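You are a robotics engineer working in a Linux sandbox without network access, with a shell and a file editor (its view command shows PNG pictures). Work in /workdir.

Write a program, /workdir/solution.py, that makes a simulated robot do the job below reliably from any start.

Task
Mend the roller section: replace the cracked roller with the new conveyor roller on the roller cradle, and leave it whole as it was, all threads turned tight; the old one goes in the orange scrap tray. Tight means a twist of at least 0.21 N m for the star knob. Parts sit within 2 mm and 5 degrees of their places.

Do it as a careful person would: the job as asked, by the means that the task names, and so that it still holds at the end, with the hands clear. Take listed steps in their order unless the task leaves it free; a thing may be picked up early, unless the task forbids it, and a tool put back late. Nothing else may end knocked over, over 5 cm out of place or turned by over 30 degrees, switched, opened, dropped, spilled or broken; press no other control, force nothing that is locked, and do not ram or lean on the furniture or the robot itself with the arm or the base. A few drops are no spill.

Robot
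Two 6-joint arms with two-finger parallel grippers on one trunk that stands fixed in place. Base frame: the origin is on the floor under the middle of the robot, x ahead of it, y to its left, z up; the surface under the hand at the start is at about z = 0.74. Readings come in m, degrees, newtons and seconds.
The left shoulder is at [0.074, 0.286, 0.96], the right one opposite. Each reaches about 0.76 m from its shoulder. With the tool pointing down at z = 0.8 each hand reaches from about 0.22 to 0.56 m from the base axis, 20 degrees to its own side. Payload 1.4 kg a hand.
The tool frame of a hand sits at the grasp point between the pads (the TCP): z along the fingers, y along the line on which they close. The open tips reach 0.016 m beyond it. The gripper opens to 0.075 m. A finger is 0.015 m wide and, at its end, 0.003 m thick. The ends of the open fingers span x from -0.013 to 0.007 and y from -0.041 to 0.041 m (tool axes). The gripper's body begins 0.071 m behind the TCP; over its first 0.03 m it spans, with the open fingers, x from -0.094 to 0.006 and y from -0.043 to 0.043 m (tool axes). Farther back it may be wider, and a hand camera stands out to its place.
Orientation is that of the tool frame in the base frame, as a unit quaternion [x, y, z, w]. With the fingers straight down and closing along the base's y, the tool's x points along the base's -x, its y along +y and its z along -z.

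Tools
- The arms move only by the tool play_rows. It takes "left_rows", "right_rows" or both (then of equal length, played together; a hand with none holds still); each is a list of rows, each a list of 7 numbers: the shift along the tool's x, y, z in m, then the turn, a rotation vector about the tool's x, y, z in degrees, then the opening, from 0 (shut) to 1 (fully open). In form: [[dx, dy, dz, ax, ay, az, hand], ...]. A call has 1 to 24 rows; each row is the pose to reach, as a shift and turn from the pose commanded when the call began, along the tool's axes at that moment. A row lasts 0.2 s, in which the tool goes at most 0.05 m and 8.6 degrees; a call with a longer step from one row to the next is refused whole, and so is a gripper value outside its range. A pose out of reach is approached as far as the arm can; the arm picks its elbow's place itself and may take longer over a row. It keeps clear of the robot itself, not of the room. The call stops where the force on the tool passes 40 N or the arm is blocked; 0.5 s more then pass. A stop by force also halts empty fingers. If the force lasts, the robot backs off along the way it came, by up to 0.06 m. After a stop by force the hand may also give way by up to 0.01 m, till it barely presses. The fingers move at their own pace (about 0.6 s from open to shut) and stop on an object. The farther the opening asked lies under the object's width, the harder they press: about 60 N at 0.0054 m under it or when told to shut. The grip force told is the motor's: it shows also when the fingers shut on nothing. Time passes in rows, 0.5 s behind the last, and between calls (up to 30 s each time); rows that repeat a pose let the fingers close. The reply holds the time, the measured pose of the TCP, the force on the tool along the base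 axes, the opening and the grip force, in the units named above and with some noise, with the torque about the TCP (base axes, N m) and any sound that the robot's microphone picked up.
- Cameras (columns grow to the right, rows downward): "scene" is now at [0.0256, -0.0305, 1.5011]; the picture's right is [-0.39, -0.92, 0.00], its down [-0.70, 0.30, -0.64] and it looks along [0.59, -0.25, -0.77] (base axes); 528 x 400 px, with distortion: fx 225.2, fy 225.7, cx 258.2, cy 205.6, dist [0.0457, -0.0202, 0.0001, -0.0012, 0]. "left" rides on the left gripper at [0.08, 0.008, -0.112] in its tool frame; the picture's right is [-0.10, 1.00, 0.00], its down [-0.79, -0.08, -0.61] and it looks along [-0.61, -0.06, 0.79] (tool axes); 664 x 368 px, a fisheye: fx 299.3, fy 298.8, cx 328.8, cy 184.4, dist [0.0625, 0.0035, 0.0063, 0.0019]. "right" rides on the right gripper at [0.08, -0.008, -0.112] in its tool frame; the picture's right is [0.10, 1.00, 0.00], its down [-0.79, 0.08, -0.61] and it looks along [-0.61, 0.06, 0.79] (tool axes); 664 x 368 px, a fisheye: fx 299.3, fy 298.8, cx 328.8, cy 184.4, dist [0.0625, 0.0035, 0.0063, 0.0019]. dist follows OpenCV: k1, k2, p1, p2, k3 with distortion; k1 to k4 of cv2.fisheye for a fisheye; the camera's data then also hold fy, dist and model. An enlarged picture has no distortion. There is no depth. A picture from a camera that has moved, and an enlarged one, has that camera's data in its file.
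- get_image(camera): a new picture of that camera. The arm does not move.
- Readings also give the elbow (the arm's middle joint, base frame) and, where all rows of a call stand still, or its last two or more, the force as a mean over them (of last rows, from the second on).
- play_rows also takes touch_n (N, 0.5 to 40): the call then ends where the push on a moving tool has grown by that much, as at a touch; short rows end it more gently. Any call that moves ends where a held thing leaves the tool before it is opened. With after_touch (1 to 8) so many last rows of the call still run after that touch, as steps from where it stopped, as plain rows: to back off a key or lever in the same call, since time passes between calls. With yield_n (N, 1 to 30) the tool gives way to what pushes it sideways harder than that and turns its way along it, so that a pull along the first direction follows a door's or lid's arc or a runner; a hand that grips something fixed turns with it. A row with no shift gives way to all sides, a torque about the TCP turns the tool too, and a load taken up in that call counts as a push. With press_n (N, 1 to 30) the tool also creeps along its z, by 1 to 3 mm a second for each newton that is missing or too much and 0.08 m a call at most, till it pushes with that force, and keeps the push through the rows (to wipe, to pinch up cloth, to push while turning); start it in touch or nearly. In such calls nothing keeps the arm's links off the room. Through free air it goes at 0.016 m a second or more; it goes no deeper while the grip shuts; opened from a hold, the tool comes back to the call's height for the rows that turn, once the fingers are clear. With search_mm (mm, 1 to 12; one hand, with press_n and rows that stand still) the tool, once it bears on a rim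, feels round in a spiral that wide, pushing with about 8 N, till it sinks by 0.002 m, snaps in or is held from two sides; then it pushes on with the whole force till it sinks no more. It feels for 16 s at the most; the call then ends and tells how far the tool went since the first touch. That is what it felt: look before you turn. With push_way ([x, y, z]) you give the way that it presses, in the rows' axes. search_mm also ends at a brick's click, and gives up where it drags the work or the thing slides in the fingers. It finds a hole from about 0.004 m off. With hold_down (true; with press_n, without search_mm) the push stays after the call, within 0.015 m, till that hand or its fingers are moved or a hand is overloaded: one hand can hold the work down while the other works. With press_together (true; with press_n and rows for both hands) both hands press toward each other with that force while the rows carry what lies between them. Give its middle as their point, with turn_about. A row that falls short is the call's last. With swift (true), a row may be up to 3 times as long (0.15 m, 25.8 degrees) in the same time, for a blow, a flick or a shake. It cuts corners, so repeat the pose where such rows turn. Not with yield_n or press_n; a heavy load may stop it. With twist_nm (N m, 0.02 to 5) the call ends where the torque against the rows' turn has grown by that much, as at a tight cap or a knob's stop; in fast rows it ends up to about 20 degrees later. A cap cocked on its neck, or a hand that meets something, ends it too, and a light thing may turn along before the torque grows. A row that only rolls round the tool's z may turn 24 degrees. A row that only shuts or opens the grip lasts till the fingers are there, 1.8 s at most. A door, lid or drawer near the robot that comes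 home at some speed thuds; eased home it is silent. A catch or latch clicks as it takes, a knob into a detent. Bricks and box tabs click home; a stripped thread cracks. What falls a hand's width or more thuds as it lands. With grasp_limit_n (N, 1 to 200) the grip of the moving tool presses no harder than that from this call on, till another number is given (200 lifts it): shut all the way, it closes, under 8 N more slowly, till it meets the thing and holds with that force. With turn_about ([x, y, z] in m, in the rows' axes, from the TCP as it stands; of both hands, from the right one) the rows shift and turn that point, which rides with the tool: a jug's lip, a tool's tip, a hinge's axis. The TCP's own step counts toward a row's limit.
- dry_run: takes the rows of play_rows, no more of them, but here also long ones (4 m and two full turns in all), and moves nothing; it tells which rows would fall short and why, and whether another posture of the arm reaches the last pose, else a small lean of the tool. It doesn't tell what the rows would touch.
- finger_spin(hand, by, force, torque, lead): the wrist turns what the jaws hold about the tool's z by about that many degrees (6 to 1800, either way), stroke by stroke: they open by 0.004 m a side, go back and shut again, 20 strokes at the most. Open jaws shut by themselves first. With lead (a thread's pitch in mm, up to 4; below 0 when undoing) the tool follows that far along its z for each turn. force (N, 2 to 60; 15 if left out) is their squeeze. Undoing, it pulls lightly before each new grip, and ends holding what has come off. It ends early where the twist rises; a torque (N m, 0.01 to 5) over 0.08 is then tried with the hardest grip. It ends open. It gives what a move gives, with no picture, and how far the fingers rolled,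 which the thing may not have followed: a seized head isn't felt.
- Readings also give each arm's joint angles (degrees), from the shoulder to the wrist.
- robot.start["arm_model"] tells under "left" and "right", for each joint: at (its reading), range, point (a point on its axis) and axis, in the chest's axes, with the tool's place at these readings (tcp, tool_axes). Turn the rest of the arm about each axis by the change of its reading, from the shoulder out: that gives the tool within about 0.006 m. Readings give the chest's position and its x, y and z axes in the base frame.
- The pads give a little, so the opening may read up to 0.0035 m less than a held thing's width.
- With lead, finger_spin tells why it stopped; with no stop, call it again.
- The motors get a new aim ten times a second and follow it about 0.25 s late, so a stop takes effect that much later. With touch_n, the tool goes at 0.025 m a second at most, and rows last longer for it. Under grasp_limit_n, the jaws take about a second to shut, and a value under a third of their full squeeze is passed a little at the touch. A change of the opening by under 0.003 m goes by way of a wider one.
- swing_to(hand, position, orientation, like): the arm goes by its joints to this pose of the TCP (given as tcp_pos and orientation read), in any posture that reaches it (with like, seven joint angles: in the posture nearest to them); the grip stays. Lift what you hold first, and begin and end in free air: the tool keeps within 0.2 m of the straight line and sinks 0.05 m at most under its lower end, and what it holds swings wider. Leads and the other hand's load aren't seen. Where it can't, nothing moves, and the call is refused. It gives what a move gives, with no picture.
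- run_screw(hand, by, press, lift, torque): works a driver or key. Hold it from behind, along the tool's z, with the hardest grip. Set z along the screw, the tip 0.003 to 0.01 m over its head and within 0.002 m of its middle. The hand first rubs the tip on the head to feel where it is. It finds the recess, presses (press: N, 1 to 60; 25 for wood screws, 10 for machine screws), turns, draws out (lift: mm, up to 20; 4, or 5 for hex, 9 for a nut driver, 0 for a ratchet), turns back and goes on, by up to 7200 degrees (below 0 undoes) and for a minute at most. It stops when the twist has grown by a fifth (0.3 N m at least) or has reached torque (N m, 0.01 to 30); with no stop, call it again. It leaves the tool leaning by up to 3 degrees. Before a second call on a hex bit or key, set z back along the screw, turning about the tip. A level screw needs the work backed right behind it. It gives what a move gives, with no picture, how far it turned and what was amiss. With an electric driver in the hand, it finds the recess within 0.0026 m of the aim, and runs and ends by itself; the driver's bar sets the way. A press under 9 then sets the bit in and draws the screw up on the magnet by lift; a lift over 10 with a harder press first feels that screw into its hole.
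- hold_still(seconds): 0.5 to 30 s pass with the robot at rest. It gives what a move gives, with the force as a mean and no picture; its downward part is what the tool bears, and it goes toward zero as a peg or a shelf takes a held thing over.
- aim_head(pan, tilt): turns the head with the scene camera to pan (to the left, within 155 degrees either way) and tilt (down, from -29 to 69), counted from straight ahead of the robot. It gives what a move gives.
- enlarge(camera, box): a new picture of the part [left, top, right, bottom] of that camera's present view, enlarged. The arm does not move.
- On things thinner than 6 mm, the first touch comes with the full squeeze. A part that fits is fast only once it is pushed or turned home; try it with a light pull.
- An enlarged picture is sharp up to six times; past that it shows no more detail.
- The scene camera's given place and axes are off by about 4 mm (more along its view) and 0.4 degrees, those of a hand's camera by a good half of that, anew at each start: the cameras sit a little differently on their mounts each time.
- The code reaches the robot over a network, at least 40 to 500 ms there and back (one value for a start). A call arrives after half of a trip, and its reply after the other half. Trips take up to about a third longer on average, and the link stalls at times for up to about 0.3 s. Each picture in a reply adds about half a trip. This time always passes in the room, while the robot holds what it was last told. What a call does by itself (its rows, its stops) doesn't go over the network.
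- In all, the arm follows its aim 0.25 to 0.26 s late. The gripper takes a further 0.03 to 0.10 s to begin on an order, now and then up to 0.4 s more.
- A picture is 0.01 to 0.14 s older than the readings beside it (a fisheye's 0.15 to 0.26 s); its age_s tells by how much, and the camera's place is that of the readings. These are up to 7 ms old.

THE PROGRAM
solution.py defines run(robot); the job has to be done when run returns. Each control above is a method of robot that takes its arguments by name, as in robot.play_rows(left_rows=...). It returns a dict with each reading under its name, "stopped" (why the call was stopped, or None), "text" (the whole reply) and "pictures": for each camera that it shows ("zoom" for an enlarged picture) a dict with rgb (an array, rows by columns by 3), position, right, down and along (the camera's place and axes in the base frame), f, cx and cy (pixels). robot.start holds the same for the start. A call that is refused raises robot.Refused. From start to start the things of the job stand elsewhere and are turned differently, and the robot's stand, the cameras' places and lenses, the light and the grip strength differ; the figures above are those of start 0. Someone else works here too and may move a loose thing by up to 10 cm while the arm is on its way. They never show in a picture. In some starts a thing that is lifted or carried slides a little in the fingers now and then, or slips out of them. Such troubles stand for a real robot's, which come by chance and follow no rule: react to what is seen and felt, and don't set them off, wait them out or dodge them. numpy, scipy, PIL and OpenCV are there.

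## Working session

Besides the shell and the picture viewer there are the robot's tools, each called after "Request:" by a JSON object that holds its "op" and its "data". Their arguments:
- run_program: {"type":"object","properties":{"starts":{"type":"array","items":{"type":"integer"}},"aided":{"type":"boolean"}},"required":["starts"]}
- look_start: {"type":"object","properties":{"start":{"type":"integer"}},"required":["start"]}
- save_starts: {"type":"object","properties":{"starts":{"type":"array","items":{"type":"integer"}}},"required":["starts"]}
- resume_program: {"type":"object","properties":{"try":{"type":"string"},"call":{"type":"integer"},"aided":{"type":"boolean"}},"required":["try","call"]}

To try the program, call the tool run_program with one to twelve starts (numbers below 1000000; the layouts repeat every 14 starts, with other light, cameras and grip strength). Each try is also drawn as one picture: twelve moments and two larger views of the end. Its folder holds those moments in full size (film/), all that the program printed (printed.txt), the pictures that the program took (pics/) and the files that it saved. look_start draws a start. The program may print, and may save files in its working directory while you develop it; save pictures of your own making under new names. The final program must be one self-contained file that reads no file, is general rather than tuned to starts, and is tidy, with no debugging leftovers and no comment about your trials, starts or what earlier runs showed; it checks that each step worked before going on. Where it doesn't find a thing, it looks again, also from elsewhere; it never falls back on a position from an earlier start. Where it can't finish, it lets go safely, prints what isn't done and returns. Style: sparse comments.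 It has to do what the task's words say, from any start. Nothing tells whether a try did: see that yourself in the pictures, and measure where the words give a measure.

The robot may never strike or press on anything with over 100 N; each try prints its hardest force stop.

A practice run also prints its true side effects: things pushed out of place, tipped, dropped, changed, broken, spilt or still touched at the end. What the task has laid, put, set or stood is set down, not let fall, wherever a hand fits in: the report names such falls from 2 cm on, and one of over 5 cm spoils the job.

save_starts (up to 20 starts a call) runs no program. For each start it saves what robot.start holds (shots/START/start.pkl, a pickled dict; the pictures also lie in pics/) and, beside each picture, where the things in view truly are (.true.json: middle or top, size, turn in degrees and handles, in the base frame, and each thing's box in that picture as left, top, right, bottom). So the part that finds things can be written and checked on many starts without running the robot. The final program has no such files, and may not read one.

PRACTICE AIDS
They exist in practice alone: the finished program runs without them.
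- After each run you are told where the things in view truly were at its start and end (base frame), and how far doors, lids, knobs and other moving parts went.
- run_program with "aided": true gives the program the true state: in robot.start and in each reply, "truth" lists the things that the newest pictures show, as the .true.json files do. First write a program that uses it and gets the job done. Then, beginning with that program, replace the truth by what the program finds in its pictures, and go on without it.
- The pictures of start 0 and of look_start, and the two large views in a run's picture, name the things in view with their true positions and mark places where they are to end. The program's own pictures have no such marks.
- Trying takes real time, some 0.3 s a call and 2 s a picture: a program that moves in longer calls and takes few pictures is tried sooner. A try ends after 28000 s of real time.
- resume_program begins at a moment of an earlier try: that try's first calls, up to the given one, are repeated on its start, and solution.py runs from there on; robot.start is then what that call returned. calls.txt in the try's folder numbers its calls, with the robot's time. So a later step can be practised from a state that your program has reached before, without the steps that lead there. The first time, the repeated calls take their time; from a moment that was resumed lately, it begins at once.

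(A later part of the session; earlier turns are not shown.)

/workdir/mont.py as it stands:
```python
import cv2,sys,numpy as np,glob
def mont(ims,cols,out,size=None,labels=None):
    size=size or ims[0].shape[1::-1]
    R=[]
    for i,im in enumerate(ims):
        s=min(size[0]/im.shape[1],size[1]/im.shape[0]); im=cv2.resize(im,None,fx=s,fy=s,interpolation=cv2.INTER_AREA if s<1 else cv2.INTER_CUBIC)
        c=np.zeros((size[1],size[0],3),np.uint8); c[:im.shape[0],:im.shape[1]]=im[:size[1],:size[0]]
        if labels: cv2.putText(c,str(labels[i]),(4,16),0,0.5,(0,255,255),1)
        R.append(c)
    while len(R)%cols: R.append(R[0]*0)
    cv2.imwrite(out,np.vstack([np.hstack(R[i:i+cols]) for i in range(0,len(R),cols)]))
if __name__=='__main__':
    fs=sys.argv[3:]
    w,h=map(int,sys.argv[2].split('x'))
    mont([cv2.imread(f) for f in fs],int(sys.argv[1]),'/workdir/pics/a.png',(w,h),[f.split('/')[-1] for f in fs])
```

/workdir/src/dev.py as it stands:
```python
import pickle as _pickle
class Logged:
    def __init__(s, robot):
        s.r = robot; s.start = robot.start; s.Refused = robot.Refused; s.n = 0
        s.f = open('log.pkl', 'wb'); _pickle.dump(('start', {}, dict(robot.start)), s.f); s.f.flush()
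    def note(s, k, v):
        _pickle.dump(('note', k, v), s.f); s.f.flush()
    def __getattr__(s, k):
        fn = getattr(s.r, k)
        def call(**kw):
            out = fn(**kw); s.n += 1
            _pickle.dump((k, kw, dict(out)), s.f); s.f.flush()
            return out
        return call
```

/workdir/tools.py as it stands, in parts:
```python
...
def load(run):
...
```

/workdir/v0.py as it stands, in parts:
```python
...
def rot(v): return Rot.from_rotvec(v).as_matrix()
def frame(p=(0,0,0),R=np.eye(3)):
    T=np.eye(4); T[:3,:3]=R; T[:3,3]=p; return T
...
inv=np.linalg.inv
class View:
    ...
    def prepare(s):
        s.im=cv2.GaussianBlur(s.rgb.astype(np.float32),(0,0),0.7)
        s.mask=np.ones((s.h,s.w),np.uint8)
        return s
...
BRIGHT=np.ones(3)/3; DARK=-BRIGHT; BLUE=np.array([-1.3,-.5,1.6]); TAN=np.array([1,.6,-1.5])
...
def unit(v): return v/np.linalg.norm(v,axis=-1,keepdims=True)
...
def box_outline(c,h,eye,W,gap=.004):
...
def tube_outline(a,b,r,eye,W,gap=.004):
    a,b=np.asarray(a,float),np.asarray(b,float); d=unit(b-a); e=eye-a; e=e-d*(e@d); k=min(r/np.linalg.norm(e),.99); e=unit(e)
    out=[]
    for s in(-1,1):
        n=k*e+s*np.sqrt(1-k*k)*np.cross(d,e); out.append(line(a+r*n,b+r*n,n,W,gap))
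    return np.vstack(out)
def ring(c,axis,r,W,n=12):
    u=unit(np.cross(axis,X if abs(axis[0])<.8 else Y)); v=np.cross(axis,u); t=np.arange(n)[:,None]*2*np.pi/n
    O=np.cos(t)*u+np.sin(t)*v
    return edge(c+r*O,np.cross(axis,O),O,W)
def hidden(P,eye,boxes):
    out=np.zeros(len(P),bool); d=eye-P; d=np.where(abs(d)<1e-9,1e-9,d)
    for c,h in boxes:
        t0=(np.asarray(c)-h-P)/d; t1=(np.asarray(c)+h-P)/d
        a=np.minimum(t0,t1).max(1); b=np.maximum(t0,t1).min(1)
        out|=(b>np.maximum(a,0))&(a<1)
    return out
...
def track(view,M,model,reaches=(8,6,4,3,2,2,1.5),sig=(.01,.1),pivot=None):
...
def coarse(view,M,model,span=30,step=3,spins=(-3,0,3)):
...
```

```bash
cd /workdir; cat > src/arm0.py <<'E'
JOINTS=[0,1,3,4,5,6]
DOWN=np.diag([-1.,1,-1])
def ori(yaw,tilt=0): return rot([0,0,np.radians(yaw)])@rot([0,-np.radians(tilt),0])@DOWN
def rotvec(R): return Rot.from_matrix(R).as_rotvec()
def diff(A,B): return np.r_[A[:3,3]-B[:3,3],rotvec(A[:3,:3]@B[:3,:3].T)]
def nudge(T,d): return frame(T[:3,3]+d[:3],rot(d[3:])@T[:3,:3])
class Chain:
    def __init__(s,start,hand):
        m=start['arm_model'][hand]; c=np.array(start['chest position'])
        s.q0=np.radians(m['at'])[JOINTS]; s.lim=np.radians(m['range'])[JOINTS]
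        s.p=np.array(m['point'])[JOINTS]+c; s.a=unit(np.array(m['axis'])[JOINTS])
        s.T=frame(np.array(m['tcp'])+c,Rot.from_matrix(np.array(m['tool_axes']).T).as_matrix())
    def fk(s,q):
        R=np.eye(3); t=np.zeros(3); P=[];A=[]
        for p,a,Q in zip(s.p,s.a,rot(s.a*(q-s.q0)[:,None])):
            P.append(R@p+t);A.append(R@a); t=t+R@(p-Q@p); R=R@Q
        T=frame(t,R)@s.T; P=np.array(P);A=np.array(A)
        return T,np.vstack([np.cross(A,T[:3,3]-P).T,A.T]),P
    def ik(s,T,q):
        w=np.repeat([1,.2],3)
        for i in range(80):
            F,Jm,P=s.fk(q); e=diff(T,F)*w; Jm=Jm*w[:,None]
            if np.linalg.norm(e)<1e-5: break
            dq=np.linalg.solve(Jm.T@Jm+2e-5*np.eye(6),Jm.T@e); dq*=min(1,0.3/np.abs(dq).max())
            q=np.clip(q+dq,s.lim[:,0],s.lim[:,1])
        return q,np.linalg.norm(e)
KR=Rot.from_matrix([[.0978,-.7869,-.6093],[.9952,.0775,.0596],[.0003,-.6122,.7907]]).as_matrix()
KN=frame([.0796,-.0078,-.112],KR)
class Hand:
    def __init__(s,robot,name,S):
        s.r=robot; s.name=name; s.chain=Chain(robot.start,name); s.S=S; s.g=1.
        s.take(robot.start); s.cmd=s.read.copy(); s.K=KN.copy()
        s.x=np.zeros(18); s.wander=np.radians([.15,.15,.2,.25,.25,.25])
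        s.P=np.diag(np.r_[np.radians([1,2,2,3,2,3]),[.006]*3,[.003,.003,.01],s.wander]**2)
    def take(s,r):
        n=s.name; s.last=r
        s.read=frame(r[n+'_tcp_pos'],Rot.from_quat(r[n+'_orientation']).as_matrix())
        s.q=s.chain.ik(s.read,np.radians(r[n+'_joint angles'])[JOINTS])[0]
        s.force=np.array(r[n+'_ft_force']); s.opening=r[n+'_opening']
        return r
    def true_at(s,q,x):
        return inv(nudge(s.S,x[6:12]))@s.chain.fk(q+x[:6]+x[12:])[0]
    @property
    def pose(s): return s.true_at(s.q,s.x)
    def aim(s,H):
        q,e=s.chain.ik(nudge(s.S,s.x[6:12])@H,s.q)
        if e>1e-3: print('unreachable',H[:3,3],e)
        return s.chain.fk(q-s.x[:6]-s.x[12:])[0]
    def rows(s,poses,grips=None,base=None):
        B=inv(s.cmd if base is None else base); out=[]
        for i,T in enumerate(poses):
            D=B@T; out.append([float(v) for v in (*D[:3,3],*np.degrees(rotvec(D[:3,:3])),s.g if grips is None else grips[i])])
        return out
    def play(s,rows,**kw):
        q=s.q
        r=s.take(s.r.play_rows(**{s.name+'_rows':rows},**kw)); s.moved(q)
        if r['stopped'] or 'press_n' in kw or 'yield_n' in kw: s.cmd=s.read.copy()
        else: s.cmd=s.cmd@frame(rows[-1][:3],rot(np.radians(rows[-1][3:6])))
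        s.g=rows[-1][6]
        return r
    def moved(s,q):
        a=np.r_[np.ones(12),np.exp(-abs(s.q-q)/.1-.02)]
        s.x=s.x*a; s.P=s.P*np.outer(a,a)+np.diag((1-a*a)*np.r_[np.zeros(12),s.wander**2])
    def go(s,H,step=.04,turn=8,rel=False,hold=0,**kw):
        T=s.aim(H); base=s.read if rel else s.cmd
        d=diff(T,base); n=max(1,int(np.ceil(max(np.linalg.norm(d[:3])/step,np.degrees(np.linalg.norm(d[3:]))/turn))))
        poses=[nudge(base,d*i/n) for i in range(1,n+1)]+[T]*hold
        while poses:
            r=s.play(s.rows(poses[:24],base=base),**kw); base=poses[:24][-1]; poses=poses[24:]
            if r['stopped']: break
        s.say('go',H); return r
    def say(s,what,H=None):
        P=s.pose; r=s.last; n=s.name
        e=diff(P,H)*np.repeat([1000,57.3],3) if H is not None else ''
        print('[%d] %.1f'%(s.r.n,r['t']),what,n[0],'at',(P[:3,3]*1000).round(1),'err',np.round(e,1) if H is not None else '','F',r[n+'_ft_force'],'M',r[n+'_moment'],'open',s.opening,r[n+'_grip_force'],r['stopped'] or '')
    def grip(s,width,n=3,**kw):
        r=s.play([[0,0,0,0,0,0,float(np.clip(width/.075,0,1))]]*n,**kw); s.say('grip'); return r
    def view(s,box=None):
        r=s.r.enlarge(camera=s.name,box=box) if box else s.r.get_image(camera=s.name)
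        v=View(next(iter(r['pictures'].values()))).prepare()
        s.read=v.T@inv(KN); s.q=s.chain.ik(s.read,s.q)[0]
        return v
    def locate(s,model,span=12):
        v=s.view(); o=s.opening/.075*73
        cv2.fillPoly(v.mask,[np.array([[337-o,135],[215-o,265],[190,368],[490,368],[440+o,270],[333+o,146],[323+o,272],[337-o,272]]).astype(int)],0)
        M=inv(s.pose@s.K)
        M=coarse(v,M,model,span=span)
        piv=inv(s.K)[:3,3]
        M,st=track(v,M,model,pivot=piv)
        H=inv(M)@inv(s.K); Rc=inv(M)[:3,:3]; B=np.kron(np.eye(2),Rc)
        C=B@st['cov']@B.T*.5+np.diag(np.repeat([.0001,.001],3)**2)
        P0=s.pose; e=diff(H,P0)
        Hm=np.array([diff(s.true_at(s.q,s.x+1e-5*d),P0)/1e-5 for d in np.eye(18)]).T
        G=s.P@Hm.T@inv(Hm@s.P@Hm.T+C); s.x=s.x+G@e; s.P=s.P-G@Hm@s.P
        print('  locate good %.2f'%st['good'],'innov',(e*np.repeat([1000,57.3],3)).round(1),'pose',(s.pose[:3,3]*1000).round(1))
        return v
    def servo(s,H,model,tol=.0006,n=4):
        for i in range(n):
            s.locate(model); e=diff(s.pose,H)
            if np.linalg.norm(e[:3])<tol and np.linalg.norm(e[3:])<.007: break
            s.go(H,rel=True,hold=2)
def section(near=True,cracked=True):
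    def model(eye):
        out=[]; xs=(-.06,.06) if near else (.06,)
        rails=[(np.array([x,0,.01]),np.array([.009,.15,.01])) for x in xs]
        knobs=[(np.array([x,0,.032]),np.array([.016,.016,.011])) for x in xs]
        for c,h in rails:
            e=box_outline(c,h,eye,BRIGHT); out.append(e[~hidden(e[:,:3],eye,knobs)&((e[:,2]>.001)|(abs(e[:,0])>.06))])
            for y in(-.1016,.1016): out.append(ring(c+[0,y,.01],Z,.0034,DARK))
        for i in range(6):
            y=(i-2.5)*.0508
            if i==2 and not cracked: continue
            e=tube_outline([-.046,y,-.0055],[.046,y,-.0055],.0125,eye,TAN if i==2 else BLUE); out.append(e[~hidden(e[:,:3],eye,rails+knobs)])
        return np.vstack(out)
    return model
np.set_printoptions(precision=4,suppress=True,linewidth=200)
def keep(name,*o):
    rs=[a.r for a in o]
    for a in o: a.r=None
    _pickle.dump([a.__dict__|{'chain':a.chain.__dict__} for a in o],open(name+'.pkl','wb'))
    for a,r in zip(o,rs): a.r=r
    print('KEEP',name,rs[0].n)
def restore(path,robot):
    out=[]
    for d in _pickle.load(open(path,'rb')):
        h=Hand.__new__(Hand); h.__dict__=d; c=Chain.__new__(Chain); c.__dict__=d['chain']; h.chain=c; h.r=robot; out.append(h)
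    return out
E
cat > src/x2.py <<'E'
def run(robot):
    robot=Logged(robot); S=frame([.515,-.15,.79])
    L=Hand(robot,'left',S); A=Hand(robot,'right',S)
    A.K=frame([.0045,-.0036,-.008])@KN
    L.go(frame([-.26,.55,.2],ori(0)))
    m=section()
    A.go(frame([-.06,0,.11],ori(0)),hold=2); A.locate(m,30)
    A.go(frame([-.06,0,.08],ori(60)),hold=2); A.locate(m)
    A.go(frame([-.06,0,.08],ori(-40)),hold=2); A.locate(m)
    H=frame([-.06,0,.07],ori(0)); A.go(H,hold=2); A.servo(H,m)
    A.grip(.05)
    H=frame([-.06,0,.038],ori(0)); A.go(H,step=.01,hold=2); A.servo(H,m)
    A.view([210,100,450,300]); keep('k0',L,A)
    for i in range(2):
        r=A.take(robot.finger_spin(hand='right',by=-360,force=20,torque=1.0,lead=-1.0)); print(r['text']); A.cmd=A.read.copy()
        A.locate(m); A.view([210,100,450,300]); keep('k%d'%(i+1),L,A)
E
cat src/dev.py v0.py src/arm0.py src/x2.py > solution.py
```

```text
(no output)
```

Request:
{"op": "run_program", "data": {"starts": [1], "aided": true}}

```text
start 1: the program ran to its end; ended at 111 s after 27 calls; force stops 0; side effects: none; picture: runs/006_start1/film.png
truly, at the start (base frame, m): conveyor roller middle [0.515, -0.023, 0.785], turned -90.0 degrees; conveyor roller middle [0.515, -0.074, 0.785], turned -90.0 degrees; conveyor roller middle [0.515, -0.125, 0.785], turned -90.0 degrees; conveyor roller middle [0.662, -0.376, 0.752], turned -171.0 degrees; conveyor roller middle [0.515, -0.226, 0.785], turned -90.0 degrees; conveyor roller middle [0.515, -0.277, 0.785], turned -90.0 degrees; guide rail middle [0.455, -0.15, 0.8], turned -90.0 degrees; guide rail middle [0.575, -0.15, 0.8], turned -90.0 degrees; star knob middle [0.455, -0.15, 0.82], turned -90.0 degrees; star knob middle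 [0.575, -0.15, 0.82], turned -90.0 degrees; cracked roller middle [0.515, -0.175, 0.785], turned -90.0 degrees; orange scrap tray top [0.515, 0.16, 0.744], turned -90.0 degrees; bearing box middle [0.24, 0.01, 0.757], turned -95.0 degrees; photo eye box middle [0.28, -0.41, 0.755], turned -98.0 degrees; scrap tray middle [0.515, 0.16, 0.757], turned -90.0 degrees; roller cradle middle [0.515, -0.45, 0.749], turned -90.0 degrees
truly, at the end (base frame, m): conveyor roller middle [0.515, -0.023, 0.785], turned -90.0 degrees; conveyor roller middle [0.515, -0.074, 0.785], turned -90.0 degrees; conveyor roller middle [0.515, -0.125, 0.785], turned -90.0 degrees; conveyor roller middle [0.662, -0.376, 0.752], turned -171.0 degrees; conveyor roller middle [0.515, -0.226, 0.785], turned -90.0 degrees; conveyor roller middle [0.515, -0.277, 0.785], turned -90.0 degrees; guide rail middle [0.455, -0.15, 0.8], turned -90.0 degrees; guide rail middle [0.575, -0.15, 0.8], turned -90.0 degrees; star knob middle [0.455, -0.15, 0.822], turned -97.0 degrees; star knob middle [0.575, -0.15, 0.82], turned -90.0 degrees; cracked roller middle [0.515, -0.175, 0.785], turned -90.0 degrees; orange scrap tray top [0.515, 0.16, 0.744], turned -90.0 degrees; bearing box middle [0.24, 0.01, 0.757], turned -95.0 degrees; roller cradle middle [0.515, -0.45, 0.749], turned -90.0 degrees; photo eye box middle [0.28, -0.41, 0.755], turned -98.0 degrees; scrap tray middle [0.515, 0.16, 0.757], turned -90.0 degrees
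o r at [-61.5  -1.   35.7] err [-1.5 -1.  -2.3 -0.3  0.2  0.1] F [1.0, 1.0, -0.7] M [0.02, -0.02, 0.0] open 0.0499 0.1 
  locate good 0.84 innov [-0.5  0.9 -0.2 -0.  -0.1  0.1] pose [-61.1  -0.1  35.4]
[17] 26.4 go r at [-61.2   0.8  37.9] err [-1.2  0.8 -0.1  0.1  0.1  0.2] F [-0.7, 0.5, -0.5] M [0.0, 0.0, -0.01] open 0.0499 0.0 
  locate good 0.87 innov [ 0.   0.4 -0.1 -0.  -0.1  0. ] pose [-60.4   0.9  38.1]
[19] 28.3 go r at [-60.7  -0.1  38.1] err [-0.7 -0.1  0.1  0.1 -0.   0.1] F [0.3, 0.5, -0.4] M [0.0, 0.04, -0.04] open 0.0499 0.1 
  locate good 0.82 innov [-0.1  0.2  0.3 -0.1 -0.  -0.1] pose [-59.9  -0.1  38.1]
KEEP k0 21
t: 68.9
left_tcp_pos: [0.254, 0.402, 0.9924]
left_orientation: [0.0, 1.0, 0.004, -0.001]
left_ft_force: [-0.2, 0.4, 0.4]
left_mean force: [-0.05, 0.04, 0.12]
left_moment: [-0.03, 0.03, 0.0]
left_opening: 0.0751
left_grip_force: 0.1
left_joint angles: [-22.9, -3.0, 0.0, 104.7, 78.2, 90.5, -22.9]
left_elbow: [0.068, 0.301, 1.2254]
right_tcp_pos: [0.455, -0.146, 0.8308]
right_orientation: [0.047, 0.999, 0.014, 0.014]
right_ft_force: [-0.8, -0.8, -0.4]
right_mean force: [0.73, 0.09, 0.0]
right_moment: [-0.03, -0.01, 0.01]
right_opening: 0.0483
right_grip_force: 0.1
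right_joint angles: [18.5, 46.8, 0.0, 72.7, 58.4, 89.0, 23.9]
right_elbow: [0.2623, -0.2336, 1.1394]
chest position: [-0.0, -0.0002, 0.96]
chest axes: [[1.0, 0.0, 0.0], [0.0, 1.0, 0.0], [0.0, 0.0, 1.0]]
head pan, tilt: [-10.4, 57.2]
fingers rolled: -360.0
strokes: 4
  locate good 0.85 innov [ 0.1 -0.3 -0.3 -0.  -0.  -0.1] pose [-58.9   0.8  39. ]
KEEP k1 24
t: 110.0
left_tcp_pos: [0.254, 0.4022, 0.9925]
left_orientation: [0.0, 1.0, 0.004, -0.001]
left_ft_force: [-0.1, -1.1, -0.3]
left_mean force: [-0.04, -0.07, -0.03]
left_moment: [0.04, 0.0, 0.01]
left_opening: 0.0751
left_grip_force: 0.1
left_joint angles: [-22.9, -3.0, 0.0, 104.7, 78.2, 90.5, -22.9]
left_elbow: [0.068, 0.301, 1.2254]
right_tcp_pos: [0.4567, -0.1453, 0.8334]
right_orientation: [0.06, 0.998, 0.014, 0.01]
right_ft_force: [0.2, -0.1, 0.7]
right_mean force: [-1.11, -0.55, -0.35]
right_moment: [0.01, 0.0, -0.02]
right_opening: 0.0483
right_grip_force: 0.1
right_joint angles: [18.3, 47.4, 0.0, 71.2, 59.8, 88.9, 25.3]
right_elbow: [0.2636, -0.2317, 1.1403]
chest position: [-0.0, -0.0002, 0.96]
chest axes: [[1.0, 0.0, 0.0], [0.0, 1.0, 0.0], [0.0, 0.0, 1.0]]
head pan, tilt: [-10.4, 57.2]
fingers rolled: -360.0
strokes: 4
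  locate good 0.86 innov [ 0.7 -0.8  0.3  0.1  0.2 -0. ] pose [-57.3   1.   41.3]
KEEP k2 27
```

```bash
cd /workdir; d=$(ls -d runs/* | tail -1); grep -v '^left\|^chest\|^head\|elbow' $d/printed.txt; python3 mont.py 3 664x664 $(ls $d/pics/*_zoom.png)
```

```text
[1] 2.7 go l at [-261.2  550.9  202.3] err [-1.2  0.9  2.3  0.5  0.1 -0.2] F [-2.3, -0.2, -1.6] M [0.04, -0.02, -0.04] open 0.0751 0.0 
[2] 6.2 go r at [-57.6  -0.3 112.7] err [ 2.4 -0.3  2.7  0.2 -0.3  0.1] F [2.4, 0.6, 0.4] M [0.04, 0.03, 0.0] open 0.075 0.2 
  locate good 0.86 innov [ 1.9 -4.1 -1.6 -0.4  2.2  2.4] pose [-55.   -4.8 110.7]
[4] 9.7 go r at [-60.6  -0.6  77.7] err [-0.6 -0.6 -2.3 -0.2  0.2 -0.2] F [1.3, -0.1, 0.1] M [0.01, 0.0, 0.02] open 0.075 0.2 
  locate good 0.75 innov [-1.2 -1.  -0.2 -0.2  0.3 -0. ] pose [-60.9  -1.3  77.3]
[6] 14.0 go r at [-61.8  -0.6  77.2] err [-1.8 -0.6 -2.8 -0.2  0.5  0.4] F [1.0, 0.0, 0.1] M [-0.01, 0.0, -0.03] open 0.075 0.1 
  locate good 0.85 innov [ 0.   0.8 -0.5 -0.3 -0.2  0.3] pose [-60.9   0.1  76.7]
[8] 16.7 go r at [-59.9  -1.4  70.6] err [ 0.1 -1.4  0.6  0.2 -0.2 -0.2] F [-0.6, -0.4, -0.2] M [-0.04, -0.02, -0.01] open 0.075 0.1 
  locate good 0.85 innov [ 0.6 -0.6  0.3  0.1 -0.2 -0.1] pose [-58.5  -1.7  70.7]
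[10] 18.5 go r at [-61.1  -0.1  70.2] err [-1.1 -0.1  0.2  0.   0.  -0.1] F [0.0, -0.1, -0.7] M [0.01, -0.03, 0.01] open 0.075 0.0 
  locate good 0.87 innov [-0.   0.  -0.2 -0.  -0.  -0.1] pose [-60.1  -0.2  70. ]
[12] 20.6 grip r at [-61.1  -0.2  70. ] err  F [-0.7, -0.1, 0.8] M [0.01, 0.01, -0.03] open 0.0499 0.1 
[13] 22.6 go r at [-60.    0.2  37.1] err [ 0.   0.2 -0.9 -0.1 -0.1 -0. ] F [0.2, 0.0, 0.1] M [0.01, -0.02, 0.01] open 0.0499 0.0 
  locate good 0.84 innov [-0.1  0.4 -0.2 -0.1 -0.2  0.1] pose [-59.4   0.8  36.8]
[15] 24.5 go r at [-61.5  -1.   35.7] err [-1.5 -1.  -2.3 -0.3  0.2  0.1] F [1.0, 1.0, -0.7] M [0.02, -0.02, 0.0] open 0.0499 0.1 
  locate good 0.84 innov [-0.5  0.9 -0.2 -0.  -0.1  0.1] pose [-61.1  -0.1  35.4]
[17] 26.4 go r at [-61.2   0.8  37.9] err [-1.2  0.8 -0.1  0.1  0.1  0.2] F [-0.7, 0.5, -0.5] M [0.0, 0.0, -0.01] open 0.0499 0.0 
  locate good 0.87 innov [ 0.   0.4 -0.1 -0.  -0.1  0. ] pose [-60.4   0.9  38.1]
[19] 28.3 go r at [-60.7  -0.1  38.1] err [-0.7 -0.1  0.1  0.1 -0.   0.1] F [0.3, 0.5, -0.4] M [0.0, 0.04, -0.04] open 0.0499 0.1 
  locate good 0.82 innov [-0.1  0.2  0.3 -0.1 -0.  -0.1] pose [-59.9  -0.1  38.1]
KEEP k0 21
t: 68.9
right_tcp_pos: [0.455, -0.146, 0.8308]
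right_orientation: [0.047, 0.999, 0.014, 0.014]
right_ft_force: [-0.8, -0.8, -0.4]
right_mean force: [0.73, 0.09, 0.0]
right_moment: [-0.03, -0.01, 0.01]
right_opening: 0.0483
right_grip_force: 0.1
right_joint angles: [18.5, 46.8, 0.0, 72.7, 58.4, 89.0, 23.9]
fingers rolled: -360.0
strokes: 4
  locate good 0.85 innov [ 0.1 -0.3 -0.3 -0.  -0.  -0.1] pose [-58.9   0.8  39. ]
KEEP k1 24
t: 110.0
right_tcp_pos: [0.4567, -0.1453, 0.8334]
right_orientation: [0.06, 0.998, 0.014, 0.01]
right_ft_force: [0.2, -0.1, 0.7]
right_mean force: [-1.11, -0.55, -0.35]
right_moment: [0.01, 0.0, -0.02]
right_opening: 0.0483
right_grip_force: 0.1
right_joint angles: [18.3, 47.4, 0.0, 71.2, 59.8, 88.9, 25.3]
fingers rolled: -360.0
strokes: 4
  locate good 0.86 innov [ 0.7 -0.8  0.3  0.1  0.2 -0. ] pose [-57.3   1.   41.3]
KEEP k2 27
```

View /workdir/pics/a.png

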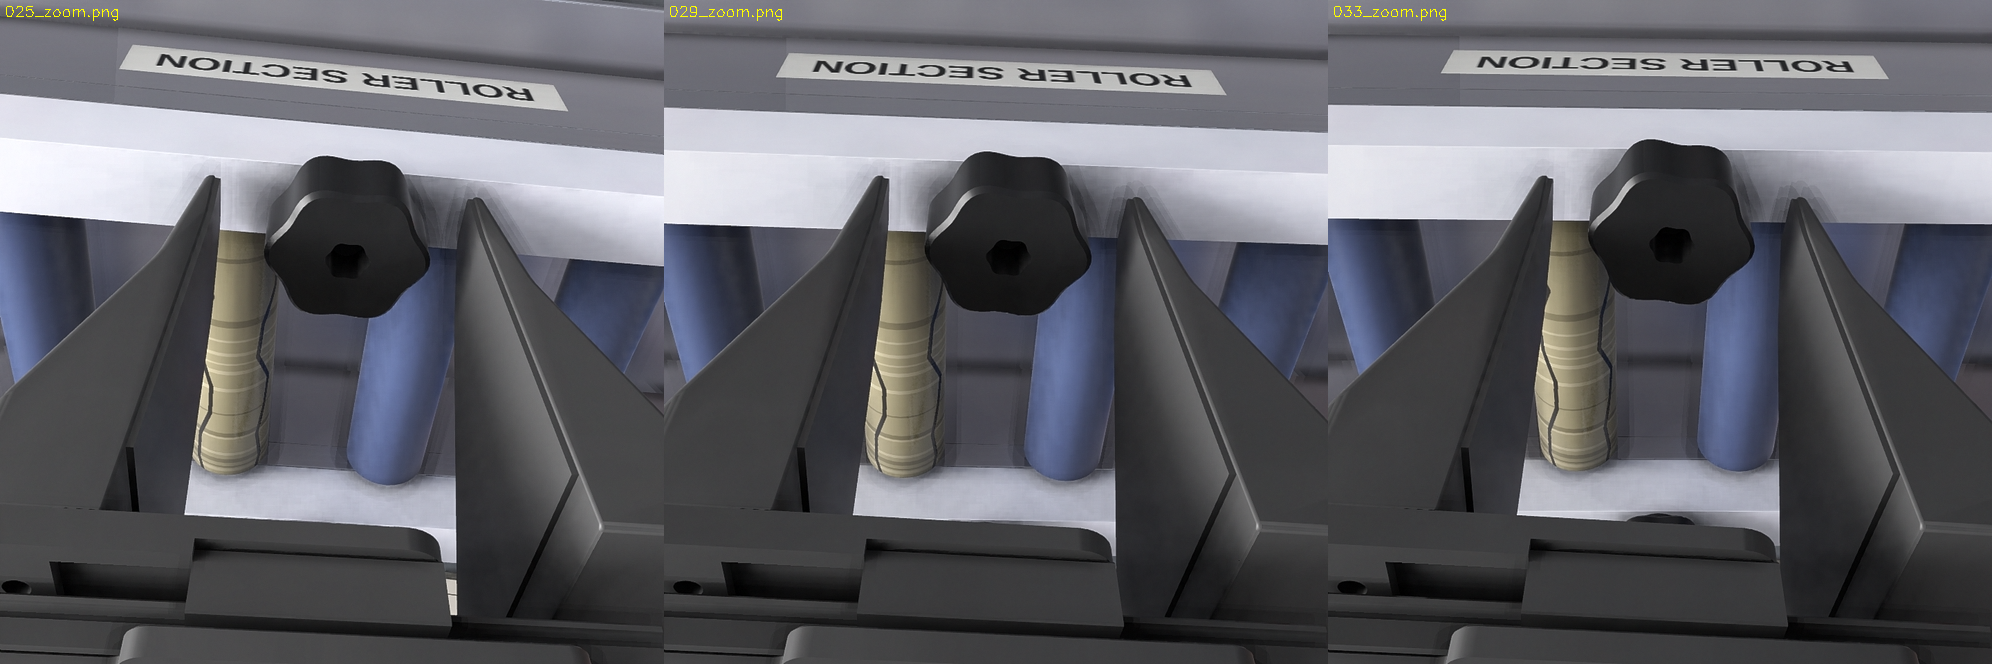

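```bash
cd /workdir; cat > src/x2.py <<'E'
def brief(r): return ' | '.join(l for l in r['text'].split('\n') if not l.startswith(('left','chest','head','right_elbow')))
def run(robot):
    robot=Logged(robot); robot.n=27
    L,A=restore('/workdir/runs/006_start1/k2.pkl',robot); m=section()
    for i in range(2):
        r=A.take(robot.finger_spin(hand='right',by=-1800,force=20,lead=-1.0)); print(brief(r)); A.cmd=A.read.copy()
        A.locate(m); A.view([210,100,450,300]); 
        if r['right_grip_force']>3: A.g=0.2
        keep('k%d'%(i+1),L,A)
        if r['right_grip_force']>3: break
E
cat src/dev.py v0.py src/arm0.py src/x2.py > solution.py; cat > last.sh <<'E'
d=$(ls -d /workdir/runs/* | tail -1); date; echo $d; cat $d/printed.txt | tail -${1:-60}
E
```

```text
(no output)
```

Request:
{"op": "resume_program", "data": {"try": "006_start1", "call": 27, "aided": true}}

```text
start 1: the program ran to its end; ended at 250 s after 6 calls; force stops 0; side effects: none; picture: runs/007_start1/film.png
truly, at the start (base frame, m): conveyor roller middle [0.515, -0.023, 0.785], turned -90.0 degrees; conveyor roller middle [0.515, -0.074, 0.785], turned -90.0 degrees; conveyor roller middle [0.515, -0.125, 0.785], turned -90.0 degrees; conveyor roller middle [0.662, -0.376, 0.752], turned -171.0 degrees; conveyor roller middle [0.515, -0.226, 0.785], turned -90.0 degrees; conveyor roller middle [0.515, -0.277, 0.785], turned -90.0 degrees; guide rail middle [0.455, -0.15, 0.8], turned -90.0 degrees; guide rail middle [0.575, -0.15, 0.8], turned -90.0 degrees; star knob middle [0.455, -0.15, 0.82], turned -90.0 degrees; star knob middle [0.575, -0.15, 0.82], turned -90.0 degrees; cracked roller middle [0.515, -0.175, 0.785], turned -90.0 degrees; orange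 scrap tray top [0.515, 0.16, 0.744], turned -90.0 degrees; bearing box middle [0.24, 0.01, 0.757], turned -95.0 degrees; photo eye box middle [0.28, -0.41, 0.755], turned -98.0 degrees; scrap tray middle [0.515, 0.16, 0.757], turned -90.0 degrees; roller cradle middle [0.515, -0.45, 0.749], turned -90.0 degrees
truly, at the end (base frame, m): conveyor roller middle [0.515, -0.023, 0.785], turned -90.0 degrees; conveyor roller middle [0.515, -0.074, 0.785], turned -90.0 degrees; conveyor roller middle [0.515, -0.125, 0.785], turned -90.0 degrees; conveyor roller middle [0.662, -0.376, 0.752], turned -171.0 degrees; conveyor roller middle [0.515, -0.226, 0.785], turned -90.0 degrees; conveyor roller middle [0.515, -0.277, 0.785], turned -90.0 degrees; guide rail middle [0.455, -0.15, 0.8], turned -90.0 degrees; guide rail middle [0.575, -0.15, 0.8], turned -90.0 degrees; star knob middle [0.455, -0.15, 0.827], turned 29.0 degrees; star knob middle [0.575, -0.15, 0.82], turned -90.0 degrees; cracked roller middle [0.515, -0.175, 0.785], turned -90.0 degrees; orange scrap tray top [0.515, 0.16, 0.744], turned -90.0 degrees; bearing box middle [0.24, 0.01, 0.757], turned -95.0 degrees; roller cradle middle [0.515, -0.45, 0.749], turned -90.0 degrees; photo eye box middle [0.28, -0.41, 0.755], turned -98.0 degrees; scrap tray middle [0.515, 0.16, 0.757], turned -90.0 degrees
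t: 180.9 | right_tcp_pos: [0.4528, -0.147, 0.8394] | right_orientation: [0.867, -0.499, -0.005, -0.009] | right_ft_force: [-0.1, 0.3, -0.2] | right_mean force: [-0.52, -0.16, -0.03] | right_moment: [-0.01, 0.0, 0.02] | right_opening: 0.0483 | right_grip_force: 0.1 | right_joint angles: [26.8, 37.1, 0.0, 87.6, 54.8, 89.0, -93.4] | fingers rolled: -850.0 | strokes: 6
  locate good 0.69 innov [-2.6  0.2 -1.5 -0.1 -0.2  0.1] pose [-60.4   0.2  45.9]
KEEP k1 30
t: 249.2 | right_tcp_pos: [0.4537, -0.1483, 0.8434] | right_orientation: [0.858, -0.513, -0.014, -0.007] | right_ft_force: [1.1, 0.6, -0.2] | right_mean force: [0.32, -0.09, -0.01] | right_moment: [0.02, -0.01, 0.01] | right_opening: 0.0482 | right_grip_force: 0.1 | right_joint angles: [26.4, 37.7, 0.0, 85.5, 57.0, 88.3, -91.9] | fingers rolled: -720.0 | strokes: 5
  locate good 0.74 innov [-1.6  1.2 -1.1 -0.6 -0.9  0.1] pose [-59.9  -0.9  49.9]
KEEP k2 33
```

```bash
cd /workdir; d=$(ls -d runs/* | tail -1); echo $d; cat $d/calls.txt | tail; python3 mont.py 3 664x664 $(ls $d/pics/*_zoom.png | tail -3)
```

```text
runs/007_start1
24 69.8 s enlarge
25 109.3 s finger_spin
26 109.4 s get_image
27 110.0 s enlarge
28 180.9 s finger_spin
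29 181.2 s get_image
30 181.6 s enlarge
31 249.2 s finger_spin
32 249.4 s get_image
33 249.9 s enlarge
```

View /workdir/pics/a.png

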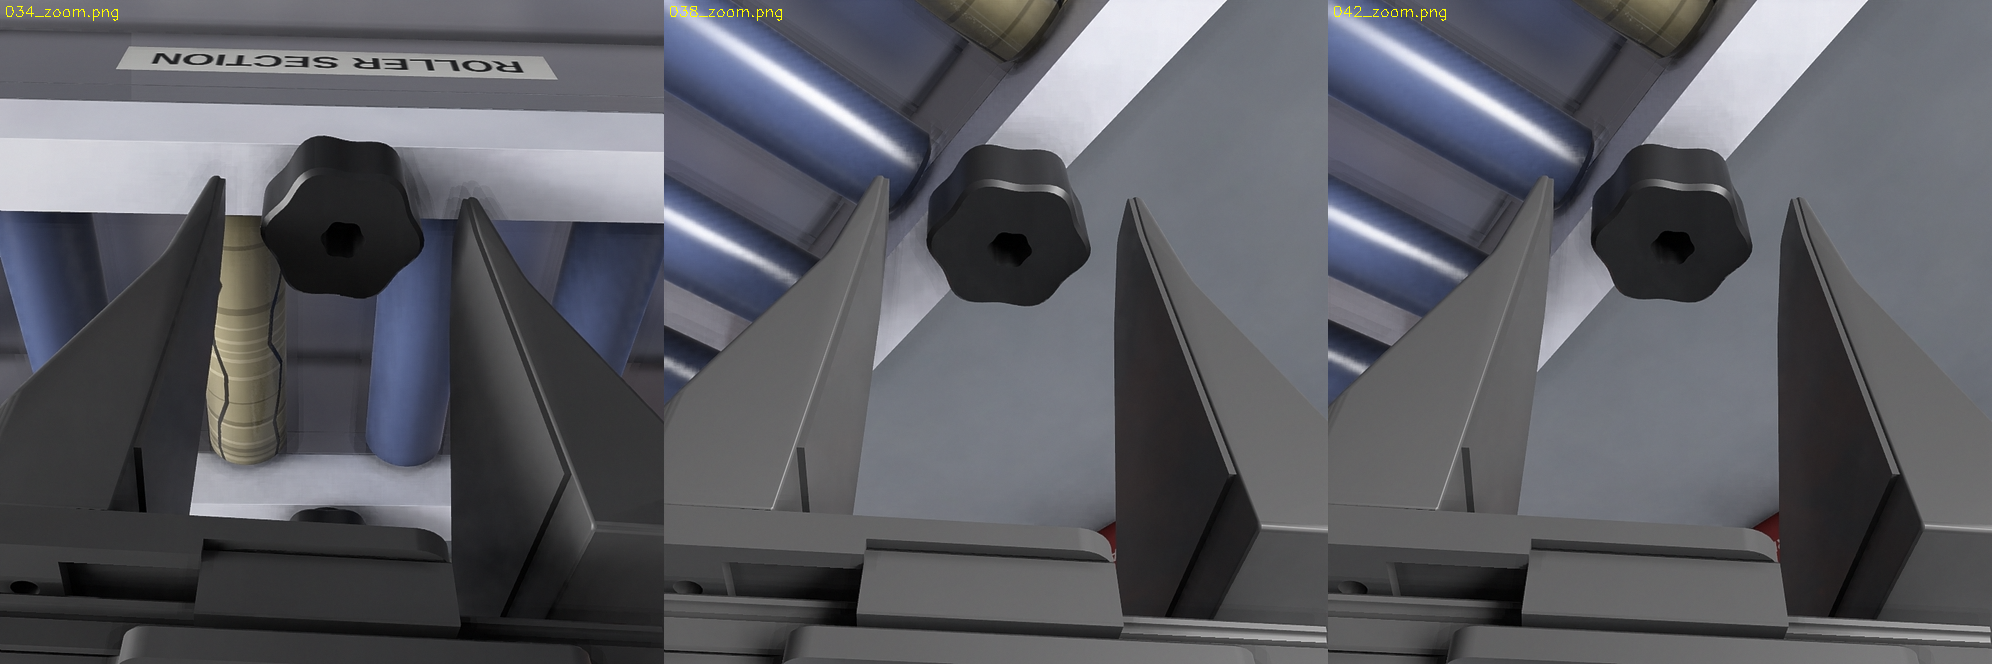

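```bash
cd /workdir; cat > src/x2.py <<'E'
def brief(r): return ' | '.join(l for l in r['text'].split('\n') if not l.startswith(('left','chest','head','right_elbow')))
def run(robot):
    robot=Logged(robot); robot.n=33
    L,A=restore('/workdir/runs/007_start1/k2.pkl',robot); m=section()
    z=.0445; A.g=.045/.075
    def sweep(a,b,z0,z1,step,**kw):
        n=int(np.ceil(abs(b-a)/step)); Hs=[frame([-.06,0,z0+(z1-z0)*i/n],ori(a+(b-a)*i/n)) for i in range(1,n+1)]
        r=A.play(A.rows([A.aim(H) for H in Hs]),**kw); A.say('sweep',Hs[-1]); return r
    A.go(frame([-.06,0,z],ori(118)),hold=1)
    sweep(118,-90,z,z,15,swift=True)
    for i in range(14):
        if i%4==0: A.servo(frame([-.06,0,z],ori(-90)),m,.001,2)
        A.grip(0,1,grasp_limit_n=20)
        if i==0: A.view([210,100,450,300])
        sweep(-90,90,z,z+.0005,15,swift=True); z+=.0005
        z0=A.pose[2,3]
        A.go(frame([-.06,0,z+.005],ori(90)),hold=2)
        if A.pose[2,3]-z0>.0035:
            A.locate(m); A.view([210,100,450,300]); break
        A.go(frame([-.06,0,z],ori(90)))
        A.grip(.045,1)
        sweep(90,-90,z,z,20,swift=True)
    keep('k',L,A)
E
cat src/dev.py v0.py src/arm0.py src/x2.py > solution.py
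```

```text
(no output)
```

Request:
{"op": "resume_program", "data": {"try": "007_start1", "call": 33, "aided": true}}

```text
start 1: the program crashed; ended at 259 s after 2 calls; force stops 0; side effects: none; picture: runs/008_start1/film.png
truly, at the start (base frame, m): conveyor roller middle [0.515, -0.023, 0.785], turned -90.0 degrees; conveyor roller middle [0.515, -0.074, 0.785], turned -90.0 degrees; conveyor roller middle [0.515, -0.125, 0.785], turned -90.0 degrees; conveyor roller middle [0.662, -0.376, 0.752], turned -171.0 degrees; conveyor roller middle [0.515, -0.226, 0.785], turned -90.0 degrees; conveyor roller middle [0.515, -0.277, 0.785], turned -90.0 degrees; guide rail middle [0.455, -0.15, 0.8], turned -90.0 degrees; guide rail middle [0.575, -0.15, 0.8], turned -90.0 degrees; star knob middle [0.455, -0.15, 0.82], turned -90.0 degrees; star knob middle [0.575, -0.15, 0.82], turned -90.0 degrees; cracked roller middle [0.515, -0.175, 0.785], turned -90.0 degrees; orange scrap tray top [0.515, 0.16, 0.744], turned -90.0 degrees; bearing box middle [0.24, 0.01, 0.757], turned -95.0 degrees; photo eye box middle [0.28, -0.41, 0.755], turned -98.0 degrees; scrap tray middle [0.515, 0.16, 0.757], turned -90.0 degrees; roller cradle middle [0.515, -0.45, 0.749], turned -90.0 degrees
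truly, at the end (base frame, m): conveyor roller middle [0.515, -0.023, 0.785], turned -90.0 degrees; conveyor roller middle [0.515, -0.074, 0.785], turned -90.0 degrees; conveyor roller middle [0.515, -0.125, 0.785], turned -90.0 degrees; conveyor roller middle [0.662, -0.376, 0.752], turned -171.0 degrees; conveyor roller middle [0.515, -0.226, 0.785], turned -90.0 degrees; conveyor roller middle [0.515, -0.277, 0.785], turned -90.0 degrees; guide rail middle [0.455, -0.15, 0.8], turned -90.0 degrees; guide rail middle [0.575, -0.15, 0.8], turned -90.0 degrees; star knob middle [0.455, -0.15, 0.827], turned 29.0 degrees; star knob middle [0.575, -0.15, 0.82], turned -90.0 degrees; cracked roller middle [0.515, -0.175, 0.785], turned -90.0 degrees; orange scrap tray top [0.515, 0.16, 0.744], turned -90.0 degrees; bearing box middle [0.24, 0.01, 0.757], turned -95.0 degrees; roller cradle middle [0.515, -0.45, 0.749], turned -90.0 degrees; photo eye box middle [0.28, -0.41, 0.755], turned -98.0 degrees; scrap tray middle [0.515, 0.16, 0.757], turned -90.0 degrees
[34] 258.1 go r at [-59.4   0.8  45.9] err [ 0.6  0.8  1.4 -0.3  0.5 -0.1] F [1.5, 0.8, -1.3] M [0.02, 0.03, 0.01] open 0.0446 0.0 
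unreachable [-0.06    0.      0.0445] 0.5255844792895533
unreachable [-0.06    0.      0.0445] 0.46982344267134674
Traceback (most recent call last):
  File "solution.py", line 272, in run
    sweep(118,-90,z,z,15,swift=True)
    ~~~~~^^^^^^^^^^^^^^^^^^^^^^^^^^^
  File "solution.py", line 270, in sweep
    r=A.play(A.rows([A.aim(H) for H in Hs]),**kw); A.say('sweep',Hs[-1]); return r
  File "solution.py", line 191, in play
    r=s.take(s.r.play_rows(**{s.name+'_rows':rows},**kw)); s.moved(q)
             ~~~~~~~~~~~~~^^^^^^^^^^^^^^^^^^^^^^^^^^^^^^
  File "solution.py", line 11, in call
    out = fn(**kw); s.n += 1
Refused: row 13 steps farther than a row can; nothing moved
```

```bash
cd /workdir; d=$(ls -d runs/* | tail -1); echo $d; cat $d/printed.txt | head -40; python3 mont.py 2 664x664 $(ls $d/pics/*_zoom.png | tail -2)
```

```text
runs/008_start1
[34] 258.1 go r at [-59.4   0.8  45.9] err [ 0.6  0.8  1.4 -0.3  0.5 -0.1] F [1.5, 0.8, -1.3] M [0.02, 0.03, 0.01] open 0.0446 0.0 
unreachable [-0.06    0.      0.0445] 0.5255844792895533
unreachable [-0.06    0.      0.0445] 0.46982344267134674
Traceback (most recent call last):
  File "solution.py", line 272, in run
    sweep(118,-90,z,z,15,swift=True)
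    ~~~~~^^^^^^^^^^^^^^^^^^^^^^^^^^^
  File "solution.py", line 270, in sweep
    r=A.play(A.rows([A.aim(H) for H in Hs]),**kw); A.say('sweep',Hs[-1]); return r
  File "solution.py", line 191, in play
    r=s.take(s.r.play_rows(**{s.name+'_rows':rows},**kw)); s.moved(q)
             ~~~~~~~~~~~~~^^^^^^^^^^^^^^^^^^^^^^^^^^^^^^
  File "solution.py", line 11, in call
    out = fn(**kw); s.n += 1
Refused: row 13 steps farther than a row can; nothing moved
```

View /workdir/pics/a.png

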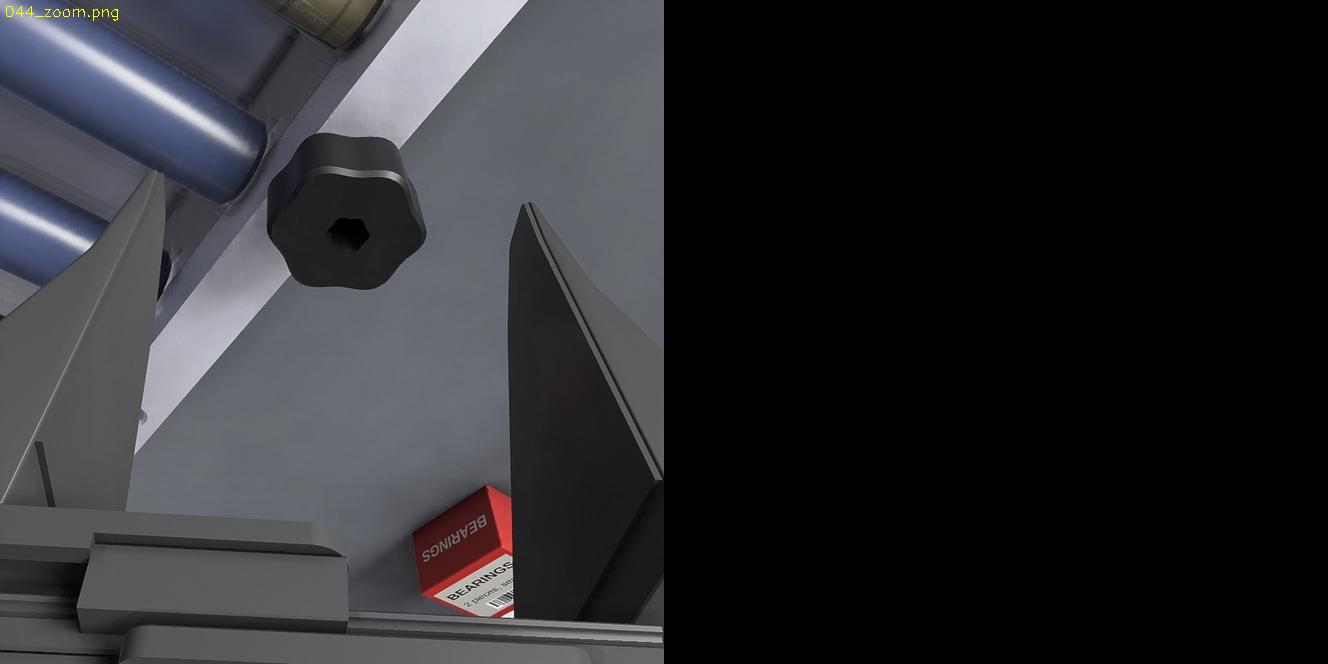

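```bash
cd /workdir; python3 - <<'E'
s=open('src/arm0.py').read()
s=s.replace("""    def aim(s,H):
        q,e=s.chain.ik(nudge(s.S,s.x[6:12])@H,s.q)
""","""    def aim(s,H,chain=False):
        q,e=s.chain.ik(nudge(s.S,s.x[6:12])@H,s.seed if chain else s.q); s.seed=q
""")
s=s.replace("""    def say(s,""","""    def aims(s,Hs): return [s.aim(H,i>0) for i,H in enumerate(Hs)]
    def say(s,""")
s=s.replace("h.r=robot; out","h.r=robot; h.take(robot.start) if 'right_tcp_pos' in robot.start else None; out")
open('src/arm0.py','w').write(s)
s=open('src/x2.py').read()
s=s.replace("[A.aim(H) for H in Hs]","A.aims(Hs)")
open('src/x2.py','w').write(s)
E
cat src/dev.py v0.py src/arm0.py src/x2.py > solution.py; cat runs/008_start1/calls.txt | tail -8
```

```text
27 110.0 s enlarge
28 180.9 s finger_spin
29 181.1 s get_image
30 181.5 s enlarge
31 256.2 s finger_spin
32 256.3 s get_image
33 256.8 s enlarge
34 258.1 s play_rows
```

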